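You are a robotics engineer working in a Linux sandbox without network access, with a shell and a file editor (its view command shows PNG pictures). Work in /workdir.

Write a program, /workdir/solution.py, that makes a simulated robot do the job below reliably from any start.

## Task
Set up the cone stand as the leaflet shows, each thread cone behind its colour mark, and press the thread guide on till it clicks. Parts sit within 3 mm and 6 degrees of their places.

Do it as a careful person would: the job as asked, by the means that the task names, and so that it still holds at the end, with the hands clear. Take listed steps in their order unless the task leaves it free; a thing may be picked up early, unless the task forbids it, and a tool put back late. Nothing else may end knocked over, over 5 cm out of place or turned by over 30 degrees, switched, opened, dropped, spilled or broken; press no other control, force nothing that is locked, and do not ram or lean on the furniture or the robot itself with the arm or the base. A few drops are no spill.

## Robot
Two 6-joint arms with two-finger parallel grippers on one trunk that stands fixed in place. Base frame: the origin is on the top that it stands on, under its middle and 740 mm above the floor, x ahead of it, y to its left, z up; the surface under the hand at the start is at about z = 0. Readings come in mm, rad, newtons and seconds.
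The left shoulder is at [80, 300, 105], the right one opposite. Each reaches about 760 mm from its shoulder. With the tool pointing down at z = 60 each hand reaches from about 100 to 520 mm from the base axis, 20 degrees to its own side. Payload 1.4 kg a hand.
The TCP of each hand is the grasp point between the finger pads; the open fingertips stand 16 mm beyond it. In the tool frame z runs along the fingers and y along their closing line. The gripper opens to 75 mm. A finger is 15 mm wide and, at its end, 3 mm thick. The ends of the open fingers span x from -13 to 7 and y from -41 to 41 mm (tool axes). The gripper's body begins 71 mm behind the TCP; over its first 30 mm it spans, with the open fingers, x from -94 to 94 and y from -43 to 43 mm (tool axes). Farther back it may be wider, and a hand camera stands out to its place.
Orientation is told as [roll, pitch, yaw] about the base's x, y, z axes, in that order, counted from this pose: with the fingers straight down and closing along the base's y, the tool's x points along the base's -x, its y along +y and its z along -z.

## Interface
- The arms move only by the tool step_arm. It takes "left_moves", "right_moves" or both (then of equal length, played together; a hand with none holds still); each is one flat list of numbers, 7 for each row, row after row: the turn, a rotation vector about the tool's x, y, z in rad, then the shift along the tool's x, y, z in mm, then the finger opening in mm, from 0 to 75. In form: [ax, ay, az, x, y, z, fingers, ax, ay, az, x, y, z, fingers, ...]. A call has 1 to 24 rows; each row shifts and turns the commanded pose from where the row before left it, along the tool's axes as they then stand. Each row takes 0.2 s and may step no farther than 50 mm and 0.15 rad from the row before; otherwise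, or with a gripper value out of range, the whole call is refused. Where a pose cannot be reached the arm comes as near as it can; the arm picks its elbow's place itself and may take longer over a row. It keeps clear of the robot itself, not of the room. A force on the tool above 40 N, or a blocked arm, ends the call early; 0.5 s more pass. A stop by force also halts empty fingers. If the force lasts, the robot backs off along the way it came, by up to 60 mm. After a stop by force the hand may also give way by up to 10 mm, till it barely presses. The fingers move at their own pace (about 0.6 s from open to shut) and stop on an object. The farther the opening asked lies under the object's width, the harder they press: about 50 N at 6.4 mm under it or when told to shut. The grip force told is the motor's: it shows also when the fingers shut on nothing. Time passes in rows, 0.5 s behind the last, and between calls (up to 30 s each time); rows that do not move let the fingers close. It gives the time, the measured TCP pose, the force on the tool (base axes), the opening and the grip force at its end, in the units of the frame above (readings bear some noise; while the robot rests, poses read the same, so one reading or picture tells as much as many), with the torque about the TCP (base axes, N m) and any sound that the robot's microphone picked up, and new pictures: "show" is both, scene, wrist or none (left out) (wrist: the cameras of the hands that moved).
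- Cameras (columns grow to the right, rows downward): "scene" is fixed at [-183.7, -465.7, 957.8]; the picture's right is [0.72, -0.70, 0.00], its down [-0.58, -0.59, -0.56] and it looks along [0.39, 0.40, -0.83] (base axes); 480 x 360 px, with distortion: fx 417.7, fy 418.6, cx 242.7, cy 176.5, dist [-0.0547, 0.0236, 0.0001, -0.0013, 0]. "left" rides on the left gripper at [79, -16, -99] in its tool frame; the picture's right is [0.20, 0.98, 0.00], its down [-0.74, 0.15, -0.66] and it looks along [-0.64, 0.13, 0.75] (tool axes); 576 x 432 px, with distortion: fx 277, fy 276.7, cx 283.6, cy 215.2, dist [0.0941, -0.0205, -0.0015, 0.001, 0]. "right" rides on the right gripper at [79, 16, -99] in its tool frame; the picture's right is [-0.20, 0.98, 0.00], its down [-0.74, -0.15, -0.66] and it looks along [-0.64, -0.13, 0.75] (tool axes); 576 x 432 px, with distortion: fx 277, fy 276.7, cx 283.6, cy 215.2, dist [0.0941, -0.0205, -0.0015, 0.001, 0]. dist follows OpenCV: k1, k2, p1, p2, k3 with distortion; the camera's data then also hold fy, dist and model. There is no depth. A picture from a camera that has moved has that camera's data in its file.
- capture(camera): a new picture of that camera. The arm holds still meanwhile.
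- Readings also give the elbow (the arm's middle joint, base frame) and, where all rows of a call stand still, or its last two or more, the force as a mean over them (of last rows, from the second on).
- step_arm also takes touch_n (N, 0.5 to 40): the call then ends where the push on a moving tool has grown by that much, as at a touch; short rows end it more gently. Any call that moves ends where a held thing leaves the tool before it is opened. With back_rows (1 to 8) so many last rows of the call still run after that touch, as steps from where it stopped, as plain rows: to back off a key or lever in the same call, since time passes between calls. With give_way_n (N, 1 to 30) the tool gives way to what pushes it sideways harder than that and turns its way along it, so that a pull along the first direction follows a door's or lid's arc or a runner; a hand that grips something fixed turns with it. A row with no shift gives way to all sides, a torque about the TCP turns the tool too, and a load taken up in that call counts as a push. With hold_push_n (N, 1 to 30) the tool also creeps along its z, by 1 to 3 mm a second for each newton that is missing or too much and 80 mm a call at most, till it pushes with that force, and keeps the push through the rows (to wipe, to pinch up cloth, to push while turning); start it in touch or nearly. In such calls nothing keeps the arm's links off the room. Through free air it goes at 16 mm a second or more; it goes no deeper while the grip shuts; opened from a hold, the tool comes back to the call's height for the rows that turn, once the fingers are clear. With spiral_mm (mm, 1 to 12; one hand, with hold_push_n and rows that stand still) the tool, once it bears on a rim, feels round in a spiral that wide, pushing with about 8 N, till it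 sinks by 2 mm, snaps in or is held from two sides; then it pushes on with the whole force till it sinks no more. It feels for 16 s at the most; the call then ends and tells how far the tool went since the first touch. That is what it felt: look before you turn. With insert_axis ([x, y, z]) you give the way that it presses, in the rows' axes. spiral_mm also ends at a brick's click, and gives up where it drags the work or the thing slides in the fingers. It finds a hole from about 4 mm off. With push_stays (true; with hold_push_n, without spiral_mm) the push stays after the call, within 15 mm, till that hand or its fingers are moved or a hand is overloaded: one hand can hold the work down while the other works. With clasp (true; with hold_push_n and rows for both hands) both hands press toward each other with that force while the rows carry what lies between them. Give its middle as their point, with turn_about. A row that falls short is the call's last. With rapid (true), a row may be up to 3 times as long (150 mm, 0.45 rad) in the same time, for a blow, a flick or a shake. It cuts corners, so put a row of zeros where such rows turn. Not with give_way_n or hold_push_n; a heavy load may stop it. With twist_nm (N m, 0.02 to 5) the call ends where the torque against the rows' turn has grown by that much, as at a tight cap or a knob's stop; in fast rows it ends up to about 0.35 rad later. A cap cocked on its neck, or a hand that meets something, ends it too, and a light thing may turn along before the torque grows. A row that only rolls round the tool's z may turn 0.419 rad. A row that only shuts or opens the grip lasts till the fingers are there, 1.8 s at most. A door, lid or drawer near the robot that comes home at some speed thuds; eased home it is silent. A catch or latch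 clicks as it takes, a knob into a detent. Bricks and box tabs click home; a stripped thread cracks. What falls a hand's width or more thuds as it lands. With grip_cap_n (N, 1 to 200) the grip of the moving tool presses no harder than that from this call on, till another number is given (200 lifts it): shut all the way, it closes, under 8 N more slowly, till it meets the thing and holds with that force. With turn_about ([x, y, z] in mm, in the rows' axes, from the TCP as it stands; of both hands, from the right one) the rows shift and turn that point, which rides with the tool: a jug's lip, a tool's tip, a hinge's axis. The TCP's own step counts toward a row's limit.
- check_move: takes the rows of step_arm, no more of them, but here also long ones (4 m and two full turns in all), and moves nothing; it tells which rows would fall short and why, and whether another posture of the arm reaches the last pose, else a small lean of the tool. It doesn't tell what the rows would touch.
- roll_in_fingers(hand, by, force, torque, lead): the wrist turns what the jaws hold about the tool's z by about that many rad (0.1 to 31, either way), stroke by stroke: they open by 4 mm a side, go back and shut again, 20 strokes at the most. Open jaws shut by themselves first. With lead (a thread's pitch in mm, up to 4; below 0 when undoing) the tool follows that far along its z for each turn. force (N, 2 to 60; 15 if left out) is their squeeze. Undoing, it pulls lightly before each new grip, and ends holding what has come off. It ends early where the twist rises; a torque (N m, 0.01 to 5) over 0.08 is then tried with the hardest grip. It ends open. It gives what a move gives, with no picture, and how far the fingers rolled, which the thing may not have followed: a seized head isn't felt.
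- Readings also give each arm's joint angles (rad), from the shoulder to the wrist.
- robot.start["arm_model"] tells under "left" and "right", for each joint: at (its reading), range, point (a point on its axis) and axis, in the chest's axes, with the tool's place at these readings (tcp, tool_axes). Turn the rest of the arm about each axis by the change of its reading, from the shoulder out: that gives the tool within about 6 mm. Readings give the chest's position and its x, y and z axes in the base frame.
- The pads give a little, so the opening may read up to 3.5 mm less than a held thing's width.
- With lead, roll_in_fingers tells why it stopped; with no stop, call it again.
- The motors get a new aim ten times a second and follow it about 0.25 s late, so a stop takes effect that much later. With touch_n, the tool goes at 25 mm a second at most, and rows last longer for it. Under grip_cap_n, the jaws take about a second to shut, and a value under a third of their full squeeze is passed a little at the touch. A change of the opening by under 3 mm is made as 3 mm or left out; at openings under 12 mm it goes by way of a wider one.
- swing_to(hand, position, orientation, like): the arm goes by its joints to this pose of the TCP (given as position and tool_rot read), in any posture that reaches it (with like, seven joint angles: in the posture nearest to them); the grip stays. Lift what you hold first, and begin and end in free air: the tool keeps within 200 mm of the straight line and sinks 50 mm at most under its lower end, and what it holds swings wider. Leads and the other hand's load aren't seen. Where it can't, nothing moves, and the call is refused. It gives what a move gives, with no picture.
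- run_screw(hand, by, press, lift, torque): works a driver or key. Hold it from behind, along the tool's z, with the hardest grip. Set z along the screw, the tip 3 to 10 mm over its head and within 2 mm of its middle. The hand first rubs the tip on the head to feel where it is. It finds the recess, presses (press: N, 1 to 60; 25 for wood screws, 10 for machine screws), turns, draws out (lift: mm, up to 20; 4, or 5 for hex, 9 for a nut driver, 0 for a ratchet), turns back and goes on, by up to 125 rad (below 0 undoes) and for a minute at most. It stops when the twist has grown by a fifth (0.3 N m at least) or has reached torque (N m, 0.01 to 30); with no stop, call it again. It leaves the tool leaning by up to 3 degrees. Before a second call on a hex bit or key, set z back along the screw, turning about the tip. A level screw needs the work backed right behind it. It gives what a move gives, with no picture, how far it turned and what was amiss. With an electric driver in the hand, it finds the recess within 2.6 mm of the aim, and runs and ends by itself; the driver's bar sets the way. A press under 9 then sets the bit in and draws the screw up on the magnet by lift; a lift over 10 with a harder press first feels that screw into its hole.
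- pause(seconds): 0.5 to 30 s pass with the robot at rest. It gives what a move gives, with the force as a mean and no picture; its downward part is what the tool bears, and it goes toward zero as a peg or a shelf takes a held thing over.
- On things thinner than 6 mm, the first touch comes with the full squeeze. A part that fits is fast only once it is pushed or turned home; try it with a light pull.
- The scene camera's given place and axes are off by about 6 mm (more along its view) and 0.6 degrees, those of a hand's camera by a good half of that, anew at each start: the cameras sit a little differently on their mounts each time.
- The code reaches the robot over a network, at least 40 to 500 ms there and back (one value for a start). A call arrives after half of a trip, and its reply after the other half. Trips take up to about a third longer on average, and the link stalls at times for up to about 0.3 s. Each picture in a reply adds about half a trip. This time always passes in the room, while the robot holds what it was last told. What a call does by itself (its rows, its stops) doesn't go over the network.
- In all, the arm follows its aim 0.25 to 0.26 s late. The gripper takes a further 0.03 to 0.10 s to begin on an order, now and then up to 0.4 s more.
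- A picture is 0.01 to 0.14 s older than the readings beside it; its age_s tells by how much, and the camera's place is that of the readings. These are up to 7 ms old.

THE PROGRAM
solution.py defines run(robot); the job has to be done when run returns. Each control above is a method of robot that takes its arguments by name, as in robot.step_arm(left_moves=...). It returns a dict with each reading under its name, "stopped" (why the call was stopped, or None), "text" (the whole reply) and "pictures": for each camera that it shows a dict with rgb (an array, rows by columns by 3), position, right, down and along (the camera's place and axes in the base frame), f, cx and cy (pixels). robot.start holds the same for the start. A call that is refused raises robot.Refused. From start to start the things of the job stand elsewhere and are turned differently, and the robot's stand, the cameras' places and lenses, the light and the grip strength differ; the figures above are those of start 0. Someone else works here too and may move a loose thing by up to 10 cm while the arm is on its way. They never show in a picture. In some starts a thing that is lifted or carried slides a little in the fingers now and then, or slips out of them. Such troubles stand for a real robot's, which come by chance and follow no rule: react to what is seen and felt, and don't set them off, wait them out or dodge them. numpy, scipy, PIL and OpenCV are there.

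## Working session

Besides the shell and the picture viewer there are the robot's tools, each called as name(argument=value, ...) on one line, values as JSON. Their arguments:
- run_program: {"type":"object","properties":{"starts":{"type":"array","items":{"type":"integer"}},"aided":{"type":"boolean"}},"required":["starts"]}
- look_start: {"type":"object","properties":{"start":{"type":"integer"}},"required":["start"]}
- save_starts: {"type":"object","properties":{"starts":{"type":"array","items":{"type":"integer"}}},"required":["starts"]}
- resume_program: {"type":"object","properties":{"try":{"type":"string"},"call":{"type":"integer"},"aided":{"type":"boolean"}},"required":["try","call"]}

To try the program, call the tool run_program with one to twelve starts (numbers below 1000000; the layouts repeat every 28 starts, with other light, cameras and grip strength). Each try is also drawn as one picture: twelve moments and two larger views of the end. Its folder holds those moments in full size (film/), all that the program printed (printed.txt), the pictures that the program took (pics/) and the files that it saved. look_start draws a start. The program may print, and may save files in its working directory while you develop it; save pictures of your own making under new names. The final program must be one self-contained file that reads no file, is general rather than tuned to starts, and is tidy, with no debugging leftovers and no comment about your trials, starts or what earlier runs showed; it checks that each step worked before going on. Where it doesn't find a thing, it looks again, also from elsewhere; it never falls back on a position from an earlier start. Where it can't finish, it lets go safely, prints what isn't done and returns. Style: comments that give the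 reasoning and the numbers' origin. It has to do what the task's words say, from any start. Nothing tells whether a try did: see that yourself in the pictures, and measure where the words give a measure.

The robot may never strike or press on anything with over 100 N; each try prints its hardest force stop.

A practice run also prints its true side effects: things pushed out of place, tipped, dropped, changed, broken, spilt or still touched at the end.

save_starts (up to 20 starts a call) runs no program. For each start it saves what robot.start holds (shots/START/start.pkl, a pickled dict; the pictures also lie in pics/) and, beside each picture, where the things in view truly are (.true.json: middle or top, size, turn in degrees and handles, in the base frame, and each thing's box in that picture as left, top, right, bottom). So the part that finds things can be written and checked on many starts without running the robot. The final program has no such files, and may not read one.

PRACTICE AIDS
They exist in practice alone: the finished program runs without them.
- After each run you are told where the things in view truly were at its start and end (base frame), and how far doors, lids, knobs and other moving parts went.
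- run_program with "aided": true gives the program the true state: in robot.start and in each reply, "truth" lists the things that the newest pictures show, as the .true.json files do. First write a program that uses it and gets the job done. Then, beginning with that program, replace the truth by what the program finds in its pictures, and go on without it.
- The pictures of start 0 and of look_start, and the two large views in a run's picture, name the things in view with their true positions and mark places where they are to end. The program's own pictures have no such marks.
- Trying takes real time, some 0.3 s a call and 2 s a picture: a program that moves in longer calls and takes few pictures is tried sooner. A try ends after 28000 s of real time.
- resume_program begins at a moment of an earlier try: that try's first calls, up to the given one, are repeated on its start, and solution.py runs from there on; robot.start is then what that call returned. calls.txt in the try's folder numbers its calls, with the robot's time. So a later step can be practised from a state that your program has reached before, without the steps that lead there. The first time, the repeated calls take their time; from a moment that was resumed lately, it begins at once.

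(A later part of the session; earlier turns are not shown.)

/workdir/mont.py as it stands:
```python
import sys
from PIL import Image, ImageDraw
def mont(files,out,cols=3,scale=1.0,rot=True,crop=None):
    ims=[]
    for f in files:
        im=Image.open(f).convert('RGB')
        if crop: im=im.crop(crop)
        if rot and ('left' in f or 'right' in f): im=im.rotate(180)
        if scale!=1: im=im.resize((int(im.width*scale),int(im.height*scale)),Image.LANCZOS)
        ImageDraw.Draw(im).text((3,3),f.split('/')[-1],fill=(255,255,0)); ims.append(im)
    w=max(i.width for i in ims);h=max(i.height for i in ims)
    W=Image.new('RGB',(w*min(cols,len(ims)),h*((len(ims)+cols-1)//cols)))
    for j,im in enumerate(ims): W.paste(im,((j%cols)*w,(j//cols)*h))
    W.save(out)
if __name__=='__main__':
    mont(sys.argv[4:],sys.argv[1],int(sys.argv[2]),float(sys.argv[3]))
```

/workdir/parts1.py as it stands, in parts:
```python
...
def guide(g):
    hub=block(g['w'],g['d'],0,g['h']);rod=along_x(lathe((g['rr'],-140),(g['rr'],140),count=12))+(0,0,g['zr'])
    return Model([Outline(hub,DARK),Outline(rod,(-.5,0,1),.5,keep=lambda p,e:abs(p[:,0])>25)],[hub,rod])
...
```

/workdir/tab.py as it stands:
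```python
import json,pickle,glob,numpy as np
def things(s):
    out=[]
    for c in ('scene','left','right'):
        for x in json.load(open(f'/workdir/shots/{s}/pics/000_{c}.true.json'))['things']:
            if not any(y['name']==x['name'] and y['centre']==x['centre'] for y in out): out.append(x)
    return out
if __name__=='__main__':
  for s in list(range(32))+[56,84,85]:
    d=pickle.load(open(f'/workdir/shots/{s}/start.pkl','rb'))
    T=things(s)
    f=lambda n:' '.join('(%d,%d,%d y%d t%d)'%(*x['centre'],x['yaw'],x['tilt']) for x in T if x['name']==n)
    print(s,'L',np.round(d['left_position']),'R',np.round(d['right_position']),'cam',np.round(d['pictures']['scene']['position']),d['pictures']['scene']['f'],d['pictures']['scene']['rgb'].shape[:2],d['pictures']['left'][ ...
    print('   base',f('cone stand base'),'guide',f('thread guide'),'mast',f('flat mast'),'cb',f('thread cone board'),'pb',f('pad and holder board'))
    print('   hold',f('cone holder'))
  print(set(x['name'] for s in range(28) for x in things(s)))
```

View /workdir/start0/pics/000_scene.png

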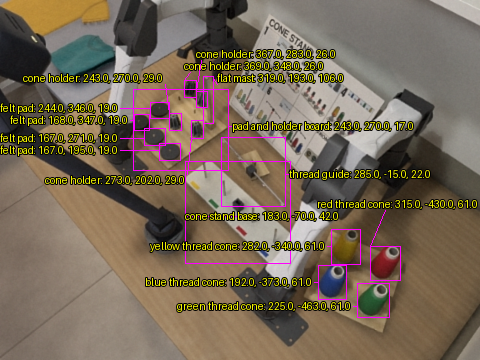

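```bash
cd /workdir; ls runs/007_start3/pics | grep png | head -60; ls runs/006_start3/pics | grep png | wc -l; ls runs/004_start0/pics | grep png; ls v; cat parts0.py; python3 -c "
import pickle
d=pickle.load(open('shots/0/start.pkl','rb'))
print(d.keys()); print(d['arm_model']['right']); print({k:(v if k!='rgb' else v.shape) for k,v in d['pictures']['right'].items()})"
```

```text
000_left.png
000_right.png
000_scene.png
011_left.png
013_left.png
016_left.png
019_left.png
021_left.png
024_left.png
026_left.png
030_right.png
031_right.png
033_right.png
034_right.png
037_right.png
038_right.png
039_right.png
041_right.png
042_right.png
046_left.png
047_left.png
049_left.png
050_left.png
052_left.png
053_left.png
054_left.png
056_left.png
057_left.png
058_left.png
060_left.png
20
000_left.png
000_right.png
000_scene.png
002_right.png
003_right.png
004_right.png
006_right.png
007_right.png
008_right.png
009_right.png
011_right.png
012_right.png
013_right.png
014_right.png
016_right.png
017_left.png
018_left.png
019_left.png
021_left.png
022_left.png
022_scene.png
a.png
b.png
s0.png
scenes0.png
scenes12.png
scenes16.png
scenes4.png
scenes8.png
from hand0 import *
from hand1 import fing,G as FG
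FG.update(xf=7,xb=-5,t1=7.2,z1=-11,xs1=-30,t2=19.1,xs2=-65,xf1=7,xf2=7,i1=.5,i2=4)
st,V=views('007_start3');VS=[]
for r in V[7:]:
    h=r['hand'];v=view(r,h);t=inverse(v.camera)@tool(r,h)
    v.depth=v.cover([apply(t,s) for s in fing(FG,75).solids]+[apply(t,box((-95,8),(-70,70),(-38,-90)))],12);VS.append(v)
def at(v,T,ax,xr,zr,s):
    e=v.camera[:3,3]-T[:3,3];u=unit(np.cross(UP,e));a,b=np.meshgrid(np.arange(*xr,1/s),np.arange(*zr,-1/s));X=T[:3,3]+a[...,None]*u+b[...,None]*UP
    im=(255*(v.colours(v.project(X))/255)**.7).astype(np.uint8)
    for x in range(xr[0],xr[1],10): cv2.line(im,((x-xr[0])*s,0),((x-xr[0])*s,999),(255,0,0) if x==0 else (0,150,255),1)
    for z in range(zr[0],zr[1],-10): cv2.line(im,(0,(zr[0]-z)*s),(999,(zr[0]-z)*s),(255,0,0) if z==0 else (0,150,255),1);cv2.putText(im,str(z),(0,(zr[0]-z)*s),0,.4,(255,255,0))
    return im
if __name__=='__main__':
    o=[at(VS[8],upright((337,-398,8)),0,(-40,40),(120,-20),5),at(VS[15],upright((334,201,8)),0,(-30,30),(60,-10),10),at(VS[15],upright((410,-69,8)),0,(-30,30),(50,-20),10)]
    cv2.imwrite('v/a.png',np.hstack(o)[...,::-1])
dict_keys(['stopped', 'text', 'clock', 'left_position', 'left_tool_rot', 'left_force', 'left_ft_torque', 'left_opening', 'left_gripper_force', 'left_joint angles', 'left_elbow', 'right_position', 'right_tool_rot', 'right_force', 'right_ft_torque', 'right_opening', 'right_gripper_force', 'right_joint angles', 'right_elbow', 'chest position', 'chest axes', 'pictures', 'arm_model'])
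{'at': [0.00576, 0.46024, 0.0, 1.28107, 1.42925, 1.56853, 0.0075], 'range': [[-2.58309, 3.01942], [-1.53589, 2.05949], [0.0, 0.0], [0.03491, 3.05433], [-1.53589, 1.53589], [0.03491, 3.10669], [-2.05949, 2.05949]], 'point': [[60.0, -300.0, -40.9], [80.0, -299.9, 0.0], [80.0, -299.9, 0.0], [197.3, -299.2, 236.6], [448.9, -297.7, 254.1], [486.2, -297.5, 179.0], [445.7, -297.7, 144.8]], 'axis': [[0.0, 0.0, 1.0], [-0.0058, 1.0, 0.0], [0.0, 0.0, 0.0], [-0.0058, 1.0, 0.0], [-0.0058, 1.0, 0.0], [-0.9996, -0.0058, 0.029], [-0.029, 0.0021, -0.9996]], 'slides': [False, False, False, False, False, False, False], 'tcp': [397.9, -297.3, 15.2], 'tool_axes': [[-0.9996, 0.0017, 0.029], [0.0018, 1.0, 0.0021], [-0.029, 0.0021, -0.9996]]}
{'position': array([ 322.2, -281.9,  221.3]), 'right': array([ 0.2034,  0.979 , -0.0056]), 'down': array([ 0.7575, -0.1538,  0.6345]), 'along': array([ 0.6204, -0.1332, -0.7729]), 'f': 277.0, 'cx': 283.6, 'cy': 215.2, 'fy': 276.7, 'dist': array([ 0.0941, -0.0205, -0.0015,  0.001 ,  0.    ]), 'model': 'radial', 'age_s': 0.107, 'rgb': (432, 576, 3)}
```

```bash
cd /workdir; P=runs/007_start3/pics; python3 mont.py v/a.png 3 1 $P/030_right.png $P/033_right.png $P/038_right.png $P/046_left.png $P/050_left.png $P/054_left.png; python3 mont.py v/b.png 3 1 $P/056_left.png $P/057_left.png $P/058_left.png $P/060_left.png $P/041_right.png $P/013_left.png
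```

```text
(no output)
```

View /workdir/v/a.png

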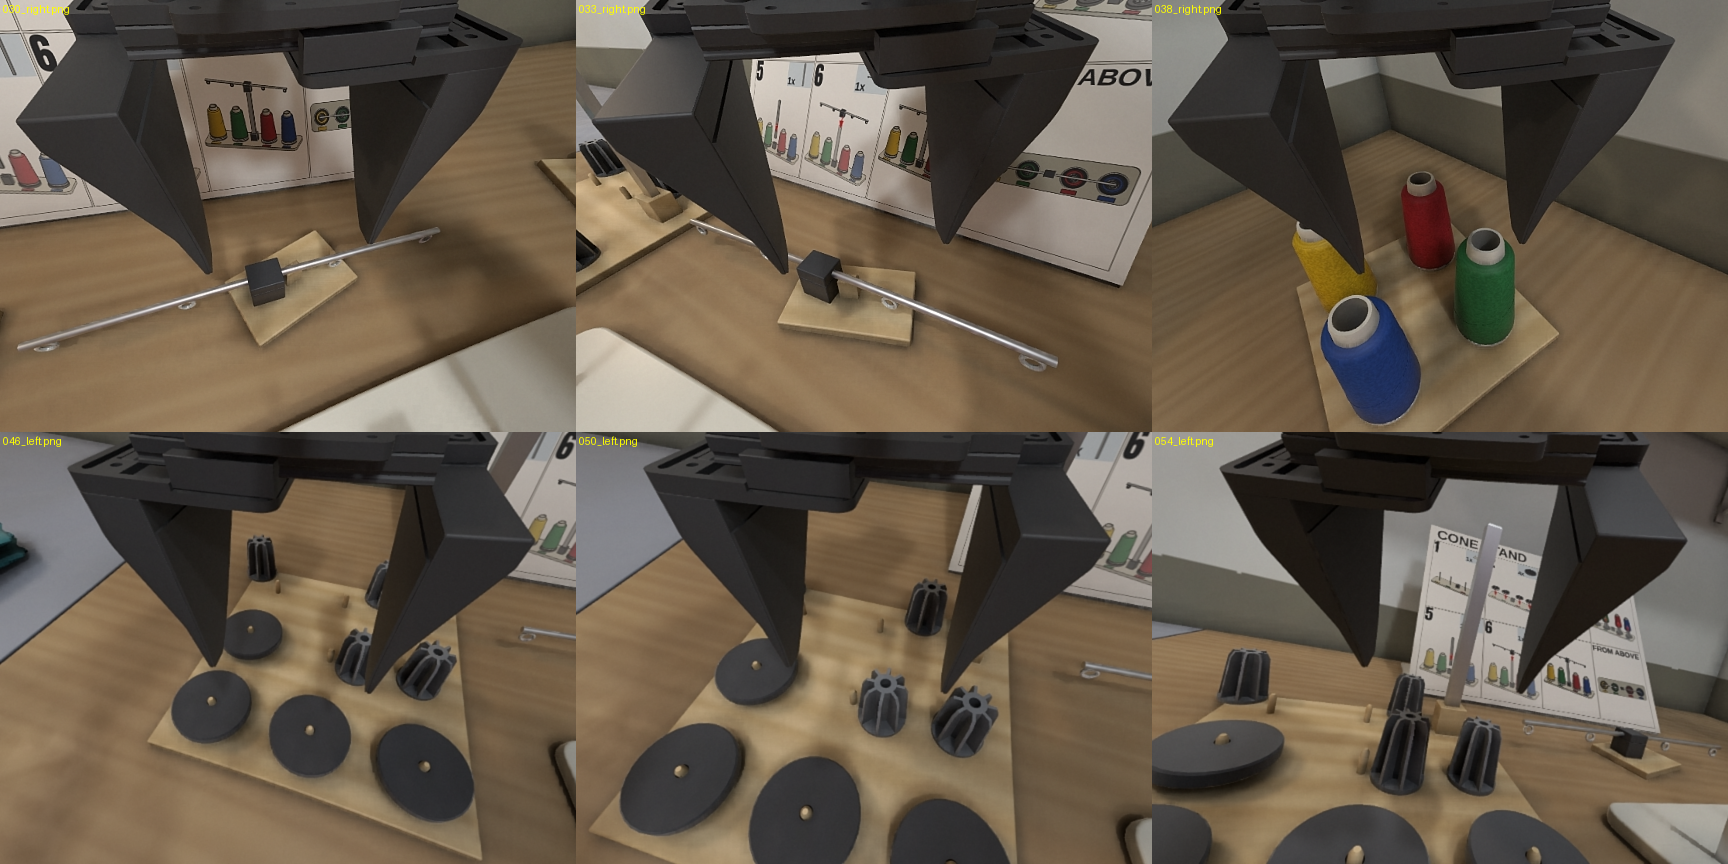

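View /workdir/v/b.png

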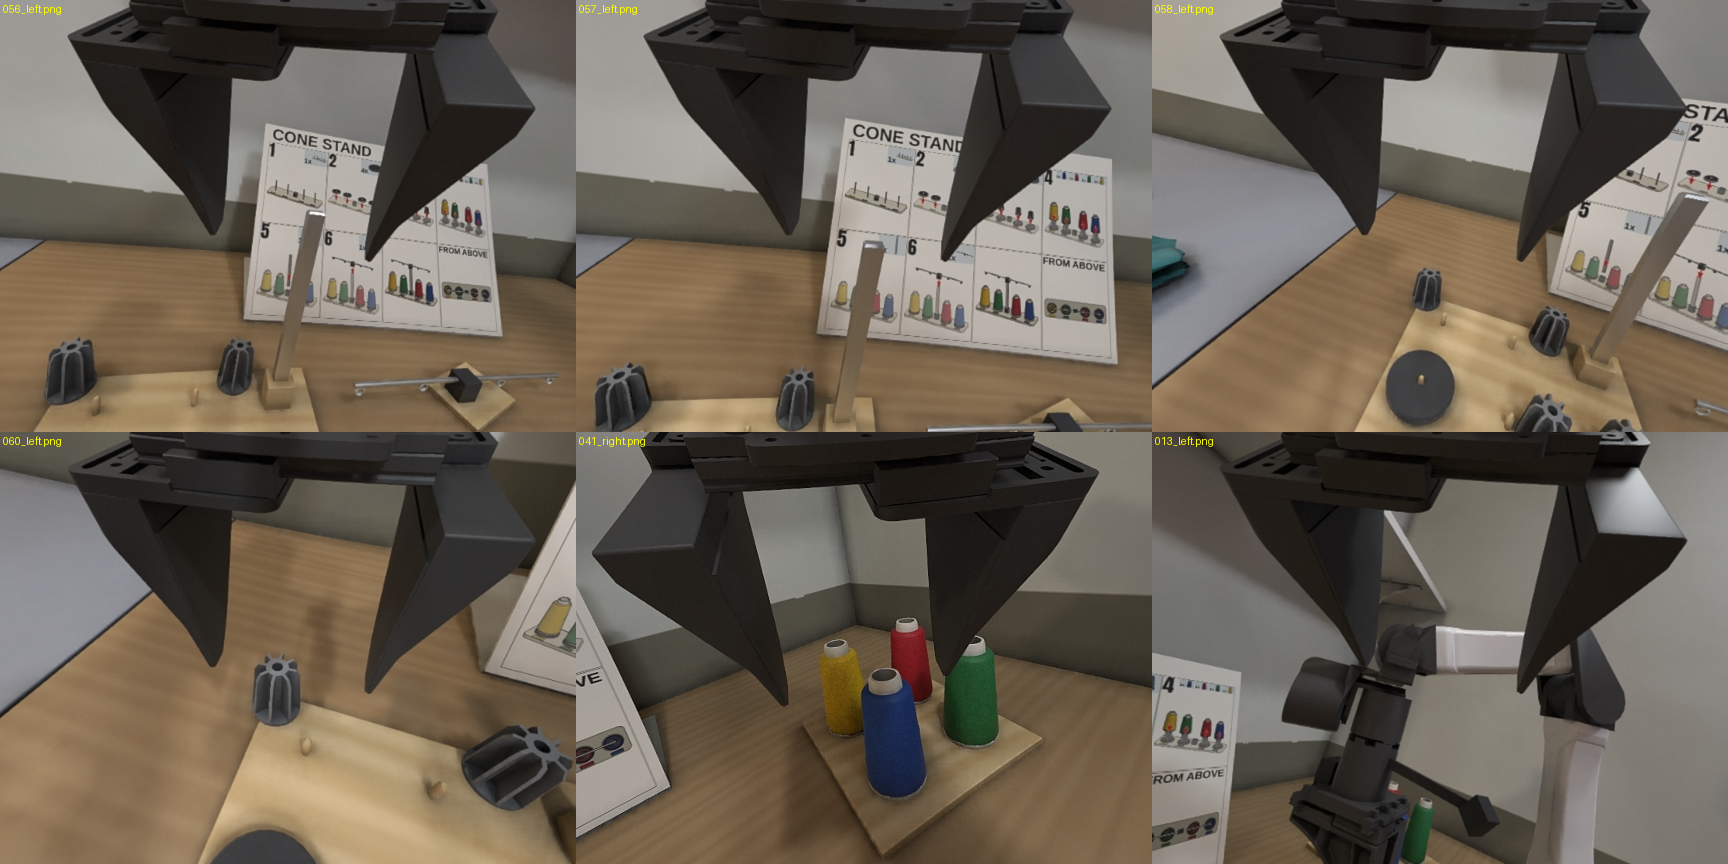

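```bash
cd /workdir; cat > /tmp/a.py <<'E'
import sys; sys.path.insert(0,'/workdir')
from tab import *
for s in range(28):
    T=things(s)+things(s+28) if s<4 else things(s)
    o=''
    for n in ('cone stand leaflet','guide rest'):
        x=[t for t in T if t['name']==n]
        if x: x=x[0]; o+=' %s %s y%d t%d z%s |'%(np.int0(x['centre']) if 0 else [int(v) for v in x['centre']],[int(v) for v in x['size']],x['yaw'],x['tilt'],[int(v) for v in x['foot_top_z']])
    print(s,o,len(set(t['name'] for t in T if 'thread cone' in t['name'])), len(set(tuple(t['centre']) for t in T if 'felt' in t['name'])))
E
python3 /tmp/a.py; python3 mont.py v/a.png 7 0.45 $(for s in 0 1 2 3 4 5 6 7 8 9 10 11 12 13 14 15 16 17 18 19 20 21 22 23 24 25 26 27; do echo shots/$s/pics/000_right.png; done)
```

```text
0  4 4
1  5 4
2  4 4
3  5 4
4  5 4
5  5 3
6  [388, -191, 14] [90, 56, 27] y-97 t0 z[0, 27] | 4 4
7  [420, -250, 14] [90, 56, 27] y-99 t0 z[0, 27] | 4 4
8  4 4
9  5 4
10  4 4
11  [379, -165, 14] [90, 56, 27] y-91 t0 z[0, 27] | 4 4
12  [413, -207, 14] [90, 56, 27] y-91 t0 z[0, 27] | 3 4
13  [552, -217, 133] [420, 193, 265] y-88 t0 z[0, 265] | 4 4
14  [430, -102, 14] [90, 56, 27] y-90 t0 z[0, 27] | 4 3
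15  [423, -205, 14] [90, 56, 27] y-94 t0 z[0, 27] | 4 4
16  [552, -212, 133] [420, 193, 265] y-88 t0 z[0, 265] | [378, -201, 14] [90, 56, 27] y-105 t0 z[0, 27] | 3 4
17  4 4
18  5 4
19  4 4
20  4 4
21  [423, -116, 14] [90, 56, 27] y-88 t0 z[0, 27] | 5 4
22  [609, -256, 133] [420, 193, 265] y-95 t0 z[0, 265] | [436, -197, 14] [90, 56, 27] y-92 t0 z[0, 27] | 4 3
23  [538, -260, 133] [420, 193, 265] y-90 t0 z[0, 265] | [380, -228, 14] [90, 56, 27] y-93 t0 z[0, 27] | 4 4
24  4 4
25  4 4
26  5 4
27  4 4
```

View /workdir/v/a.png

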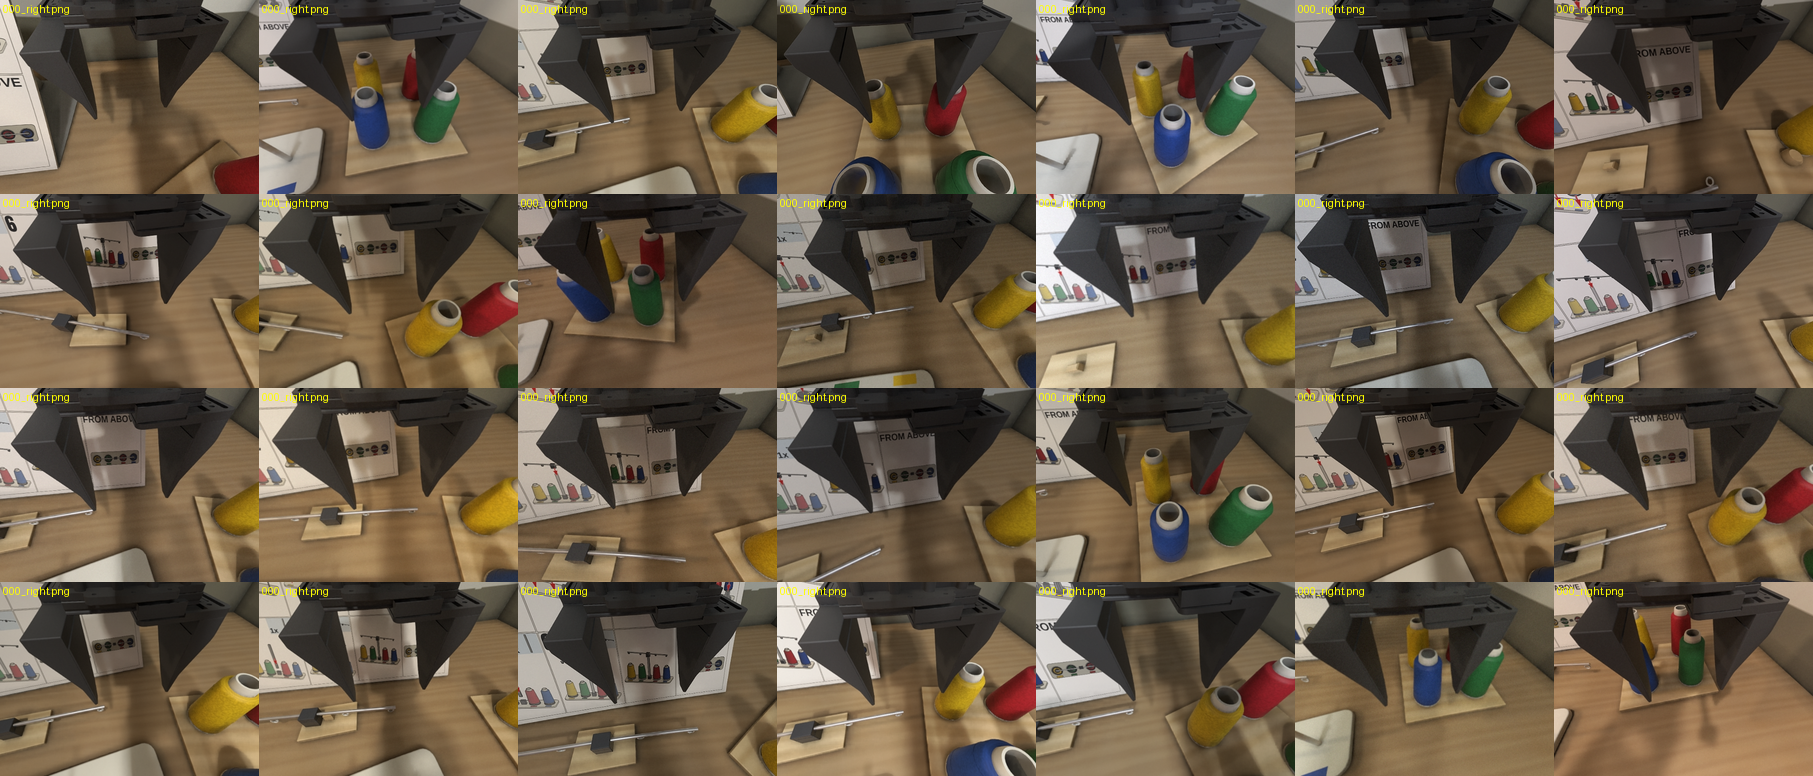

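```bash
cd /workdir; mkdir -p old; cp -r src old/src0; cat > src/a_geometry.py <<'E'
"""Sets up the cone stand in the leaflet's order: felt pads, cone holders, thread cones, mast, thread guide.

The joint readings are degrees off, so the arms first calibrate themselves on what their cameras see. Things are
located by fitting their outlines to the hand cameras' pictures. Every move is planned against convex shapes of all
known things; a part that no single grip can bring to its place goes by way of the table. Before a part goes on, it
and the stand are measured in the same pictures, which cancels what is left of the arm's error.

Units are mm, rad and N. Sizes of things and of the hand were measured in pictures unless a comment says otherwise.
"""
from itertools import permutations

import cv2
import numpy as np
from scipy.optimize import least_squares
from scipy.spatial.transform import Rotation

DEG = np.pi / 180
X, Y, UP = np.eye(3)


class Trouble(Exception):
    """A step did not work out as expected."""


# ---------------------------------------------------------------- poses (4 x 4; leading axes broadcast)

def turn(vector):
    vector = np.asarray(vector, float)
    return Rotation.from_rotvec(vector.reshape(-1, 3)).as_matrix().reshape(vector.shape + (3,))


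def pose(place=(0, 0, 0), matrix=np.eye(3)):
    place = np.asarray(place, float)
    result = np.zeros(np.broadcast_shapes(place.shape[:-1], matrix.shape[:-2]) + (4, 4))
    result[..., :3, :3], result[..., :3, 3], result[..., 3, 3] = matrix, place, 1
    return result


def about(axis, angle, place=(0, 0, 0)):
    return pose(place, turn(np.multiply.outer(angle, axis)))


def inverse(p):
    back = np.swapaxes(p[..., :3, :3], -1, -2)
    return pose(-(back @ p[..., :3, 3:])[..., 0], back)


def apply(p, points):
    points = np.asarray(points, float)
    if points.ndim == 1:
        return p[..., :3, :3] @ points + p[..., :3, 3]
    return points @ np.swapaxes(p[..., :3, :3], -1, -2) + p[..., None, :3, 3]


def shifted(p, by):
    return pose(p[..., :3, 3] + by, p[..., :3, :3])


def nudged(p, step):
    """The pose moved by step = (turn, shift), both along its own axes."""
    return p @ pose(step[..., 3:], turn(step[..., :3]))


def step_between(a, b):
    """The step with nudged(a, step) == b."""
    d = inverse(a) @ b
    vector = Rotation.from_matrix(d[..., :3, :3].reshape(-1, 3, 3)).as_rotvec()
    return np.concatenate([vector.reshape(d.shape[:-2] + (3,)), d[..., :3, 3]], -1)


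def between(a, b, count):
    """`count` poses on the straight way from a to b, the last being b."""
    return nudged(a, np.outer(np.arange(1, count + 1) / count, step_between(a, b)))


def where(p):
    return p[..., :3, 3]


def yaw_of(p):
    return np.arctan2(p[..., 1, 0], p[..., 0, 0])


def lean_of(p):
    return np.arccos(np.clip(p[..., 2, 2], -1, 1))


def norm(v):
    return np.sqrt((v * v).sum(-1))


def unit(v):
    return v / np.maximum(norm(v), 1e-9)[..., None]


def spread(degrees, mm):
    """Covariance of a step, from the standard deviations of its turn and shift."""
    return np.diag(np.r_[np.ones(3) * degrees * DEG, np.ones(3) * mm] ** 2)


def circle(count):
    return np.arange(count) * 2 * np.pi / count


def grid(*axes):
    return np.stack(np.meshgrid(*axes, indexing="ij"), -1).reshape(-1, len(axes)).astype(float)


# ---------------------------------------------------------------- convex solids (as sets of corner points)

def block(width, depth, *heights):
    return grid((-width / 2, width / 2), (-depth / 2, depth / 2), heights)


def lathe(*profile, count=32):
    """Rings about z; the profile lists (radius, height)."""
    a = circle(count)
    return np.vstack([np.c_[r * np.cos(a), r * np.sin(a), np.full(count, z)] for r, z in profile])


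def rounded(width, depth, radius, *heights):
    ring = apply(about(UP, np.pi / 32), lathe(*[(radius, z) for z in heights]))
    ring[:, :2] += np.sign(ring[:, :2]) * (width / 2 - radius, depth / 2 - radius)
    return ring


def along_x(points):
    return points[:, [2, 0, 1]]


# The widest gap between two convex solids along any direction is a lower bound of their distance. These directions
# (the six axes first) are some 10 degrees apart, which gives away a few mm at most.
COMPASS = np.vstack([np.eye(3), -np.eye(3)] + [lathe((np.cos(e), np.sin(e)), count=int(48 * np.cos(e)))
                                               for e in np.arange(-80, 81, 10) * DEG]).astype(np.float32)
FAR = 45.0     # gaps wider than this are all alike


class Obstacles:
    def __init__(self, solids):
        self.extent = np.array([(s @ COMPASS.T).max(0) for s in solids], np.float32)

    def gap(self, bodies):
        """The least gap to any of the bodies, for each of their poses; a body is [pose, corner, xyz]."""
        least = np.full(len(bodies[0]), FAR, np.float32)
        for body in bodies:
            body = body.astype(np.float32)
            rough = (np.c_[body.min(1), -body.max(1)][:, None] - self.extent[:, :6]).max(2)
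            n, m = np.nonzero(rough < least[:, None])
            rows, index = np.unique(n, return_inverse=True)
            near = np.full((len(rows), len(COMPASS)), np.inf, np.float32)
            for corner in body[rows].swapaxes(0, 1):
                np.minimum(near, corner @ COMPASS.T, out=near)
            np.minimum.at(least, n, (near[index] - self.extent[m]).max(1))
        return least
E
cat > src/b_arm.py <<'E'


# ---------------------------------------------------------------- the arms

DOWNWARD = pose(matrix=np.diag([-1.0, 1.0, -1.0]))    # the tool pose from which roll, pitch and yaw are counted
JOINTS = [0, 1, 3, 4, 5, 6]                           # the third of the seven readings is a fixed joint
WIDE_OPEN = 75.0


def aimed(yaw, tilt):
    """A tool with a level closing line, its fingers tilted from straight down toward the heading `yaw`."""
    return about(UP, yaw) @ about(Y, -tilt) @ DOWNWARD


def finger_solids(opening):
    """Tip and root of each wedge-shaped finger, in tool axes."""
    waist = [(7.1, 7.45, -11.1), (7.1, 0, -11.1), (-28.5, 0.7, -11.1)]
    tip = np.array([(7, 0, 16), (7, 2.73, 16), (-5.1, 0, 16), (-5.1, 2.73, 16)] + waist)
    root = np.array(waist + [(7.3, 26.8, -58), (7.3, 0, -58), (-72.7, 4.7, -58)])
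    return [(s + Y * opening / 2) * (1, side, 1) for side in (1, -1) for s in (tip, root)]


class Chain:
    """An arm's kinematics in closed form: a turntable, three parallel pitch joints and two crossing wrist joints.

    Points in the arm's upright plane are complex numbers (radius - i height), so a pitch is a multiplication.
    """

    def __init__(self, model, chest):
        points = apply(chest, np.array(model["point"])[JOINTS])
        axes = unit(np.array(model["axis"])[JOINTS]) @ chest[:3, :3].T
        tool = chest @ pose(model["tcp"], Rotation.from_matrix(np.transpose(model["tool_axes"])).as_matrix())
        wrist = points[5] + axes[5] * ((points[4] - points[5]) @ axes[5])
        self.foot = points[0] * (1, 1, 0)
        ahead = np.cross(axes[1], UP)
        flat = (np.vstack([points[1:4], wrist]) - self.foot) @ (ahead - 1j * UP)
        self.shoulder, self.upper, self.fore = flat[0], abs(flat[1] - flat[0]), abs(flat[2] - flat[1])
        self.hand = (flat[3] - flat[2]) / (-axes[4] @ (ahead - 1j * UP))
        self.wrist = apply(inverse(tool), wrist)
        self.limits = (np.array(model["range"]).T - model["at"])[:, JOINTS] + self.angles(tool)

    def frames(self, q):
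        """Poses of the upper arm, forearm, wrist motor and tool."""
        frame = about(UP, q[..., 0], self.foot)
        frames = []
        for k, link in enumerate((self.shoulder, self.upper, self.fore)):
            frame = frame @ about(Y, q[..., k + 1], (link.real, 0, -link.imag))
            frames.append(frame)
        frame = frame @ about(-X, q[..., 4], (self.hand.real, 0, -self.hand.imag)) @ about(-UP, q[..., 5])
        return frames + [frame @ DOWNWARD @ pose(-self.wrist)]

    def tool(self, q):
        return self.frames(q)[3]

    def angles(self, tool):
        """Joint angles with the elbow up; out of reach, the elbow comes out straight, which is past its limit."""
        w = apply(tool, self.wrist) - self.foot
        heading = np.arctan2(w[..., 1], w[..., 0])
        m = about(UP, -heading) @ tool @ DOWNWARD
        pitch = np.arctan2(m[..., 0, 2], m[..., 2, 2])
        span = norm(w[..., :2]) - 1j * w[..., 2] - self.shoulder - self.hand * np.exp(1j * pitch)
        elbow = np.arccos(np.clip((abs(span) ** 2 - self.upper ** 2 - self.fore ** 2)
                                  / (2 * self.upper * self.fore), -1, 1))
        shoulder = np.angle(span) - np.angle(self.upper + self.fore * np.exp(1j * elbow))
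        return np.stack([heading, shoulder, elbow, pitch - shoulder - elbow, np.arcsin(np.clip(m[..., 1, 2], -1, 1)),
                         -np.arctan2(m[..., 1, 0], m[..., 1, 1])], -1)
E
cat > /tmp/a.py <<'E'
import pickle,time
exec(open('/workdir/src/a_geometry.py').read());exec(open('/workdir/src/b_arm.py').read())
np.set_printoptions(suppress=True,precision=3,linewidth=160)
L=pickle.load(open('/workdir/runs/005_start3/log.pkl','rb'));st=L[0]
print(len(COMPASS))
for h in('left','right'):
    C=Chain(st['arm_model'][h],pose(st['chest position'],np.array(st['chest axes']).T))
    print(C.foot,C.shoulder,C.upper,C.fore,C.hand,C.wrist);print(C.limits)
    T=np.array([pose(r[h+'_position'],Rotation.from_euler('xyz',r[h+'_tool_rot']).as_matrix())@DOWNWARD for r in L])
    q=C.angles(T);Q=np.array([r[h+'_joint angles'] for r in L])[:,JOINTS]
    print((q-Q).mean(0),(q-Q).std(0),abs(C.tool(q)-T).max())
    print(where(C.frames(q)[1])[:2],L[0][h+'_elbow'])
for tilt in (-30,-15,0,10,20,30,45,60,75,90):
    print('tilt',tilt,end=': ')
    for z in (20,60,100,160,190,220,250,280,320):
        r=np.arange(0,760,10.);T=shifted(aimed(0.,tilt*DEG),C.foot+np.outer(r,X)+z*UP);q=C.angles(T);ok=(np.minimum(q-C.limits[0],C.limits[1]-q).min(1)>.1)&(abs(q[:,0])<1)
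        print('z%d'%z,'%d-%d'%(r[ok][0],r[ok][-1]) if ok.any() else '-',end='; ')
    print()
E
python3 /tmp/a.py
```

```text
548
[ 60.  299.9   0. ] (20.00087748592587-104.8j) 264.0178363771758 252.3073096567768 (0.08475331606433033-73.98367135505237j) [ -43.993   -0.064 -166.272]
[[-2.596 -2.984  0.216 -3.411 -1.526 -2.069]
 [ 3.006  0.612  3.236 -0.339  1.546  2.05 ]]
[-0.64  -1.387  0.104 -1.859 -1.49   0.142] [0.895 0.099 0.131 0.054 0.243 0.465] 1.4210854715202004e-13
[[223.074 298.986 326.689]
 [223.017 298.831 326.725]] [194.8, 298.9, 343.0]
[  60.  -300.1    0. ] (20.038461710638074-104.8j) 264.042476875967 252.25419507453978 (-0.02519275321729458+73.97767613507754j) [ -43.94    -0.014 -166.325]
[[-2.583 -3.107 -0.205 -2.867 -1.536 -2.06 ]
 [ 3.019  0.488  2.815  0.205  1.536  2.059]]
[ 0.    -1.571 -0.24  -1.33  -1.57   0.   ] [0.001 0.001 0.001 0.001 0.001 0.001] 1.7053025658242404e-13
[[ 196.381 -356.932  335.903]
 [ 148.943 -342.447  356.913]] [196.1, -356.9, 336.0]
tilt -30: z20 0-260; z60 0-190; z100 -; z160 -; z190 -; z220 -; z250 -; z280 -; z320 -; 
tilt -15: z20 0-360; z60 20-310; z100 100-230; z160 -; z190 -; z220 -; z250 -; z280 -; z320 -; 
tilt 0: z20 0-450; z60 30-420; z100 70-380; z160 -; z190 -; z220 -; z250 -; z280 -; z320 -; 
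tilt 10: z20 20-750; z60 40-750; z100 60-460; z160 140-390; z190 220-300; z220 -; z250 -; z280 -; z320 -; 
tilt 20: z20 30-750; z60 40-750; z100 60-750; z160 100-750; z190 140-750; z220 200-380; z250 -; z280 -; z320 -; 
tilt 30: z20 70-750; z60 50-750; z100 60-750; z160 90-750; z190 110-750; z220 140-750; z250 180-750; z280 250-750; z320 720-750; 
tilt 45: z20 140-750; z60 120-750; z100 100-750; z160 90-750; z190 90-750; z220 90-750; z250 110-750; z280 130-750; z320 180-750; 
tilt 60: z20 290-750; z60 190-750; z100 170-750; z160 130-750; z190 130-750; z220 130-750; z250 130-750; z280 130-750; z320 130-750; 
tilt 75: z20 350-750; z60 340-750; z100 290-750; z160 200-750; z190 180-750; z220 160-750; z250 150-750; z280 150-750; z320 150-750; 
tilt 90: z20 540-750; z60 480-750; z100 370-750; z160 310-750; z190 240-750; z220 220-750; z250 200-750; z280 180-750; z320 170-750; 
```

```bash
cd /workdir; python3 -c "
import pickle
d=pickle.load(open('shots/3/start.pkl','rb'))
for k,v in d['arm_model']['left'].items(): print(k,v)
print(d['left_joint angles'])
for s in range(28):
  d=pickle.load(open(f'shots/{s}/start.pkl','rb')); print(s,[round(d['arm_model'][h]['axis'][5][0]) for h in('left','right')],d['chest position'],end='; ')
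"
```

```text
at [0.00646, 0.4496, 0.0, 1.32139, 1.38911, 1.56573, 0.00471]
range [[-2.58309, 3.01942], [-1.53589, 2.05949], [0.0, 0.0], [0.03491, 3.05433], [-1.53589, 1.53589], [0.03491, 3.10669], [-2.05949, 2.05949]]
point [[60.0, 300.0, -40.9], [80.0, 299.8, 0.0], [80.0, 299.8, 0.0], [194.7, 299.1, 237.8], [446.8, 297.5, 247.9], [484.9, 297.2, 173.2], [444.7, 297.3, 138.6]]
axis [[0.0, 0.0, -1.0], [0.0065, 1.0, 0.0], [0.0, 0.0, 0.0], [0.0065, 1.0, 0.0], [0.0065, 1.0, 0.0], [0.9998, -0.0065, -0.0184], [0.0185, 0.0049, 0.9998]]
slides [False, False, False, False, False, False, False]
tcp [398.3, 296.8, 8.5]
tool_axes [[-0.9998, 0.0017, 0.0184], [0.0016, 1.0, -0.0049], [-0.0185, -0.0049, -0.9998]]
[0.007, 0.45, 0.0, 1.321, 1.389, 1.566, 0.005]
0 [1, -1] [-0.1, 0.0, 104.9]; 1 [1, -1] [-0.1, 0.0, 105.0]; 2 [1, -1] [0.1, -0.0, 105.1]; 3 [1, -1] [-0.0, -0.1, 104.8]; 4 [1, -1] [-0.1, 0.0, 104.9]; 5 [1, -1] [-0.1, 0.0, 104.9]; 6 [1, -1] [0.0, 0.1, 105.0]; 7 [1, -1] [0.0, -0.0, 104.8]; 8 [1, -1] [-0.1, 0.0, 104.9]; 9 [1, -1] [-0.1, -0.0, 105.1]; 10 [1, -1] [-0.0, 0.0, 104.9]; 11 [1, -1] [0.1, -0.1, 104.8]; 12 [1, -1] [0.1, 0.0, 104.9]; 13 [1, -1] [0.1, -0.2, 105.0]; 14 [1, -1] [0.1, 0.0, 105.2]; 15 [1, -1] [0.1, -0.1, 105.0]; 16 [1, -1] [0.0, -0.1, 105.0]; 17 [1, -1] [0.1, -0.1, 105.0]; 18 [1, -1] [0.1, -0.0, 105.1]; 19 [1, -1] [0.1, 0.0, 105.1]; 20 [1, -1] [0.1, -0.0, 105.0]; 21 [1, -1] [0.2, -0.2, 105.1]; 22 [1, -1] [0.0, -0.0, 105.0]; 23 [1, -1] [0.1, 0.0, 104.8]; 24 [1, -1] [0.1, -0.1, 105.0]; 25 [1, -1] [0.1, -0.0, 105.0]; 26 [1, -1] [-0.2, 0.1, 105.0]; 27 [1, -1] [0.1, 0.1, 105.0]; 
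```

```bash
cd /workdir; python3 - <<'E'
s=open('src/b_arm.py').read()
a=s.index("        wrist = points[5]"); b=s.index("    def frames(self, q):")
s=s[:a]+'''        wrist = points[5] + axes[5] * ((points[4] - points[5]) @ axes[5])
        self.foot = points[0] * (1, 1, 0)
        ahead, nose = np.cross(axes[1], UP), np.cross(tool[:3, 2], axes[1])
        sense = np.sign((axes * [UP, axes[1], axes[1], axes[1], -nose, tool[:3, 2]]).sum(1))    # the arms are mirrored
        flat = (np.vstack([points[1:4], wrist]) - self.foot) @ (ahead - 1j * UP)
        self.shoulder, self.upper, self.fore = flat[0], abs(flat[1] - flat[0]), abs(flat[2] - flat[1])
        self.hand = (flat[3] - flat[2]) / (unit(nose) @ (ahead - 1j * UP))
        self.wrist = apply(inverse(tool), wrist)
        self.limits = np.sort(sense * (np.array(model["range"]).T - model["at"])[:, JOINTS], 0) + self.angles(tool)
        self.limits[0, 2] = 0.3    # a straighter elbow adds no reach worth having and can't be steered finely

'''+s[b:]
s+='''

# The palm with its racks, the wrist behind it and the camera with its stalk; all but the racks are grown by 4 mm.
def palm_solids(sign):
    camera = grid((62, 100), (-20 - 16 * sign, 20 - 16 * sign), (-124, -81))
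    stalk = np.vstack([camera[camera[:, 2] < -100], grid((-30,), (-12, 12), (-150, -118))])
    return [grid((-99, 10), (-52, 52), (-58, -90)), lathe((36, -90), (36, -200), count=8) - 44 * X, camera, stalk]


LINKS = [grid((40, 295), (-40, 40), (-35, 35)), grid((-35, 280), (-35, 35), (-35, 55)),
         np.vstack([grid((-35, 60), (-38, 38), (35,)), grid((-35, 104), (-38, 38), (-45, -110))])]
HAND_MASS = np.array([-40.0, 0, -100])     # about the middle of the gripper's body

# What an arm's readings may be off by (standard deviations): joint zeros, sag of four joints for 300 mm of lever,
# the arm's footing, and the camera's mount once that is measured against the fingers.
ERROR_SIZES = np.r_[[3 * DEG] * 6, [0.5 * DEG] * 4, [0.3 * DEG] * 3, [2.0] * 3, [0.2 * DEG] * 3, [0.6] * 3]
ROW_MM, ROW_RAD = 35.0, 0.12               # well inside the longest row allowed


class Arm:
    """One arm. All poses that go in and out are true poses, as far as `errors` tells them from the readings."""

    def __init__(self, robot, side):
        start = robot.start
        self.robot, self.side, self.sign = robot, side, 1 if side == "left" else -1
        self.chain = Chain(start["arm_model"][side], pose(start["chest position"], np.transpose(start["chest axes"])))
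        self.palm = palm_solids(self.sign)
        self.errors = np.zeros(len(ERROR_SIZES))
        self.opening = WIDE_OPEN
        self.load, self.grasp = None, None      # the thing held, and its pose in tool axes
        self.note(start)
        self.mount = inverse(self.reading) @ camera_of(start["pictures"][side])

    def note(self, reply):
        angles = reply[self.side + "_tool_rot"]
        self.reading = pose(reply[self.side + "_position"], Rotation.from_euler("xyz", angles).as_matrix()) @ DOWNWARD
        self.width, self.reply = reply[self.side + "_opening"], reply
        return reply

    def slack(self, q, errors):
        """True minus read joint angles."""
        frames = self.chain.frames(q)
        mass = apply(frames[3], HAND_MASS)
        pivots = [(where(f), f[..., :3, 1]) for f in frames[:3]]
        pivots.append((apply(frames[3], self.chain.wrist), frames[2][..., :3, 0]))
        levers = np.stack([np.cross(mass - point, axis)[..., 2] for point, axis in pivots], -1)
        result = np.zeros_like(q) + errors[:6]
        result[..., 1:5] += errors[6:10] * levers / 300
        return result

    def footing(self, errors):
        return nudged(pose(self.chain.foot), errors[10:16]) @ pose(-self.chain.foot)

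    def true_angles(self, reading, errors):
        q = self.chain.angles(reading)
        return q + self.slack(q, errors)

    def true_camera(self, reading, errors):
        return self.footing(errors) @ self.chain.tool(self.true_angles(reading, errors)) @ nudged(self.mount, errors[16:])

    @property
    def q(self):
        return self.true_angles(self.reading, self.errors)

    @property
    def tool(self):
        return self.tool_at(self.q)

    @property
    def camera(self):
        return self.true_camera(self.reading, self.errors)

    def tool_at(self, q):
        return self.footing(self.errors) @ self.chain.tool(q)

    def angles_for(self, tool):
        return self.chain.angles(inverse(self.footing(self.errors)) @ tool)

    def room(self, q):
        """How far the joints stay from their limits, both as they are and as they are read."""
        low, high = self.chain.limits + np.sort([np.zeros(6), self.errors[:6]], 0)[::-1]
        return np.minimum(q - low, high - q).min(-1)

    def strain(self, tool):
        """A cost for the posture at these tool poses; infinite where they are out of reach."""
        q = self.angles_for(tool)
        room = self.room(q)
        outside = norm((apply(tool, self.chain.wrist) - self.chain.foot)[..., :2]) > 120    # clear of its own shoulder
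        cost = np.maximum(0, 1 - room / 0.2) ** 2 + 0.2 * q[..., 4] ** 2 + 0.05 * q[..., 5] ** 2
        return np.where((room > 0.025) & outside, cost, np.inf)

    def bodies(self, q, opening=None, loaded=True):
        """The solids of the fingers, hand, links and load, at these joint angles."""
        frames = [self.footing(self.errors) @ f for f in self.chain.frames(q)]
        hand = finger_solids(self.width if opening is None else opening) + self.palm
        if loaded and self.load:
            hand = hand + [apply(self.grasp, s) for s in self.load.kind.solids]
        return [apply(frames[3], s) for s in hand] + [apply(f, s) for f, s in zip(frames, LINKS)]

    def follow(self, path, still=0, **options):
        """Goes through these joint angles.

        The rows are steps from the present reading. So whatever the soft joints lag behind their command is kept,
        and each move makes up for what the one before fell short.
        """
        read = path - self.slack(path - self.errors[:6], self.errors)
        poses = np.concatenate([self.reading[None], self.chain.tool(read)])
        steps = []
        for a, b in zip(poses, poses[1:]):
            step = step_between(a, b)
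            part = np.concatenate([a[None], between(a, b, int(max(norm(step[:3]) / ROW_RAD, norm(step[3:]) / ROW_MM)) + 1)])
            steps += list(step_between(part[:-1], part[1:]))
        return self.play(steps + [np.zeros(6)] * still, **options)

    def play(self, steps, **options):
        for first in range(0, len(steps), 24):
            rows = [float(v) for step in steps[first:first + 24] for v in (*step, self.opening)]
            reply = self.note(self.robot.step_arm(**{self.side + "_moves": rows}, **options))
            if reply["stopped"]:
                break
        return reply

    def slide(self, goal, pace=12.0, **options):
        """Goes straight to a tool pose, `pace` mm a row."""
        step = step_between(self.tool, goal)
        count = int((norm(step[3:]) + 150 * norm(step[:3])) / pace) + 1
        return self.follow(self.angles_for(between(self.tool, goal, count)), **options)

    def settle(self, goal, within=0.5, tries=5):
        """Corrects until the tool is at the goal: a joint sticks till its command is a millimetre or two ahead."""
        for _ in range(tries):
            miss = step_between(self.tool, goal)
            if norm(miss[3:]) < within and norm(miss[:3]) < 0.8 * DEG * within:
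                break
            self.slide(goal)

    def fingers(self, opening, **options):
        self.opening = float(min(opening, WIDE_OPEN))
        return self.play([np.zeros(6)] * 3, **options)


def camera_of(picture):
    axes = np.transpose([picture["right"], picture["down"], picture["along"]])
    return pose(picture["position"], Rotation.from_matrix(axes).as_matrix())
'''
open('src/b_arm.py','w').write(s)
E
sed -i 's/&(abs(q\[:,0\])<1)/\&(abs(q[:,0])<1)/; s/min(1)>.1/min(1)>.04/' /tmp/a.py; python3 /tmp/a.py
```

```text
548
[ 60.  299.9   0. ] (20.00087748592587-104.8j) 264.0178363771758 252.3073096567768 (-0.08309713831325373+73.98367323371647j) [ -43.993   -0.064 -166.272]
[[-3.02  -3.107  0.3   -2.867 -1.536 -2.06 ]
 [ 2.583  0.489  2.814  0.205  1.536  2.059]]
[-0.64  -1.571 -0.24  -1.33  -1.49   0.142] [0.895 0.001 0.001 0.001 0.243 0.465] 1.9895196601282805e-13
[[194.943 299.144 342.483]
 [194.558 299.018 342.669]] [194.8, 298.9, 343.0]
[  60.  -300.1    0. ] (20.038461710638074-104.8j) 264.042476875967 252.25419507453978 (-0.02424700606427262+73.97767639639032j) [ -43.94    -0.014 -166.325]
[[-2.583 -3.107  0.3   -2.867 -1.536 -2.06 ]
 [ 3.019  0.488  2.815  0.205  1.536  2.059]]
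[ 0.    -1.571 -0.24  -1.33  -1.57   0.   ] [0.001 0.001 0.001 0.001 0.001 0.001] 2.8421709430404007e-13
[[ 196.38  -356.931  335.904]
 [ 148.942 -342.446  356.913]] [196.1, -356.9, 336.0]
tilt -30: z20 0-280; z60 0-220; z100 -; z160 -; z190 -; z220 -; z250 -; z280 -; z320 -; 
tilt -15: z20 0-370; z60 0-330; z100 60-270; z160 -; z190 -; z220 -; z250 -; z280 -; z320 -; 
tilt 0: z20 0-460; z60 20-430; z100 50-400; z160 160-290; z190 -; z220 -; z250 -; z280 -; z320 -; 
tilt 10: z20 10-500; z60 20-480; z100 50-460; z160 110-400; z190 160-350; z220 -; z250 -; z280 -; z320 -; 
tilt 20: z20 20-540; z60 30-530; z100 50-510; z160 90-470; z190 120-450; z220 160-400; z250 250-310; z280 -; z320 -; 
tilt 30: z20 60-580; z60 50-570; z100 50-550; z160 70-520; z190 90-500; z220 110-470; z250 150-440; z280 200-390; z320 -; 
tilt 45: z20 130-650; z60 110-640; z100 90-620; z160 90-590; z190 90-570; z220 90-550; z250 90-530; z280 110-500; z320 150-450; 
tilt 60: z20 270-700; z60 180-700; z100 160-690; z160 130-660; z190 130-650; z220 130-630; z250 130-610; z280 130-590; z320 130-550; 
tilt 75: z20 340-740; z60 320-740; z100 220-730; z160 190-720; z190 170-710; z220 150-690; z250 150-680; z280 150-660; z320 150-630; 
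tilt 90: z20 520-750; z60 460-750; z100 350-750; z160 240-750; z190 230-750; z220 210-740; z250 190-730; z280 170-710; z320 170-690; 
```

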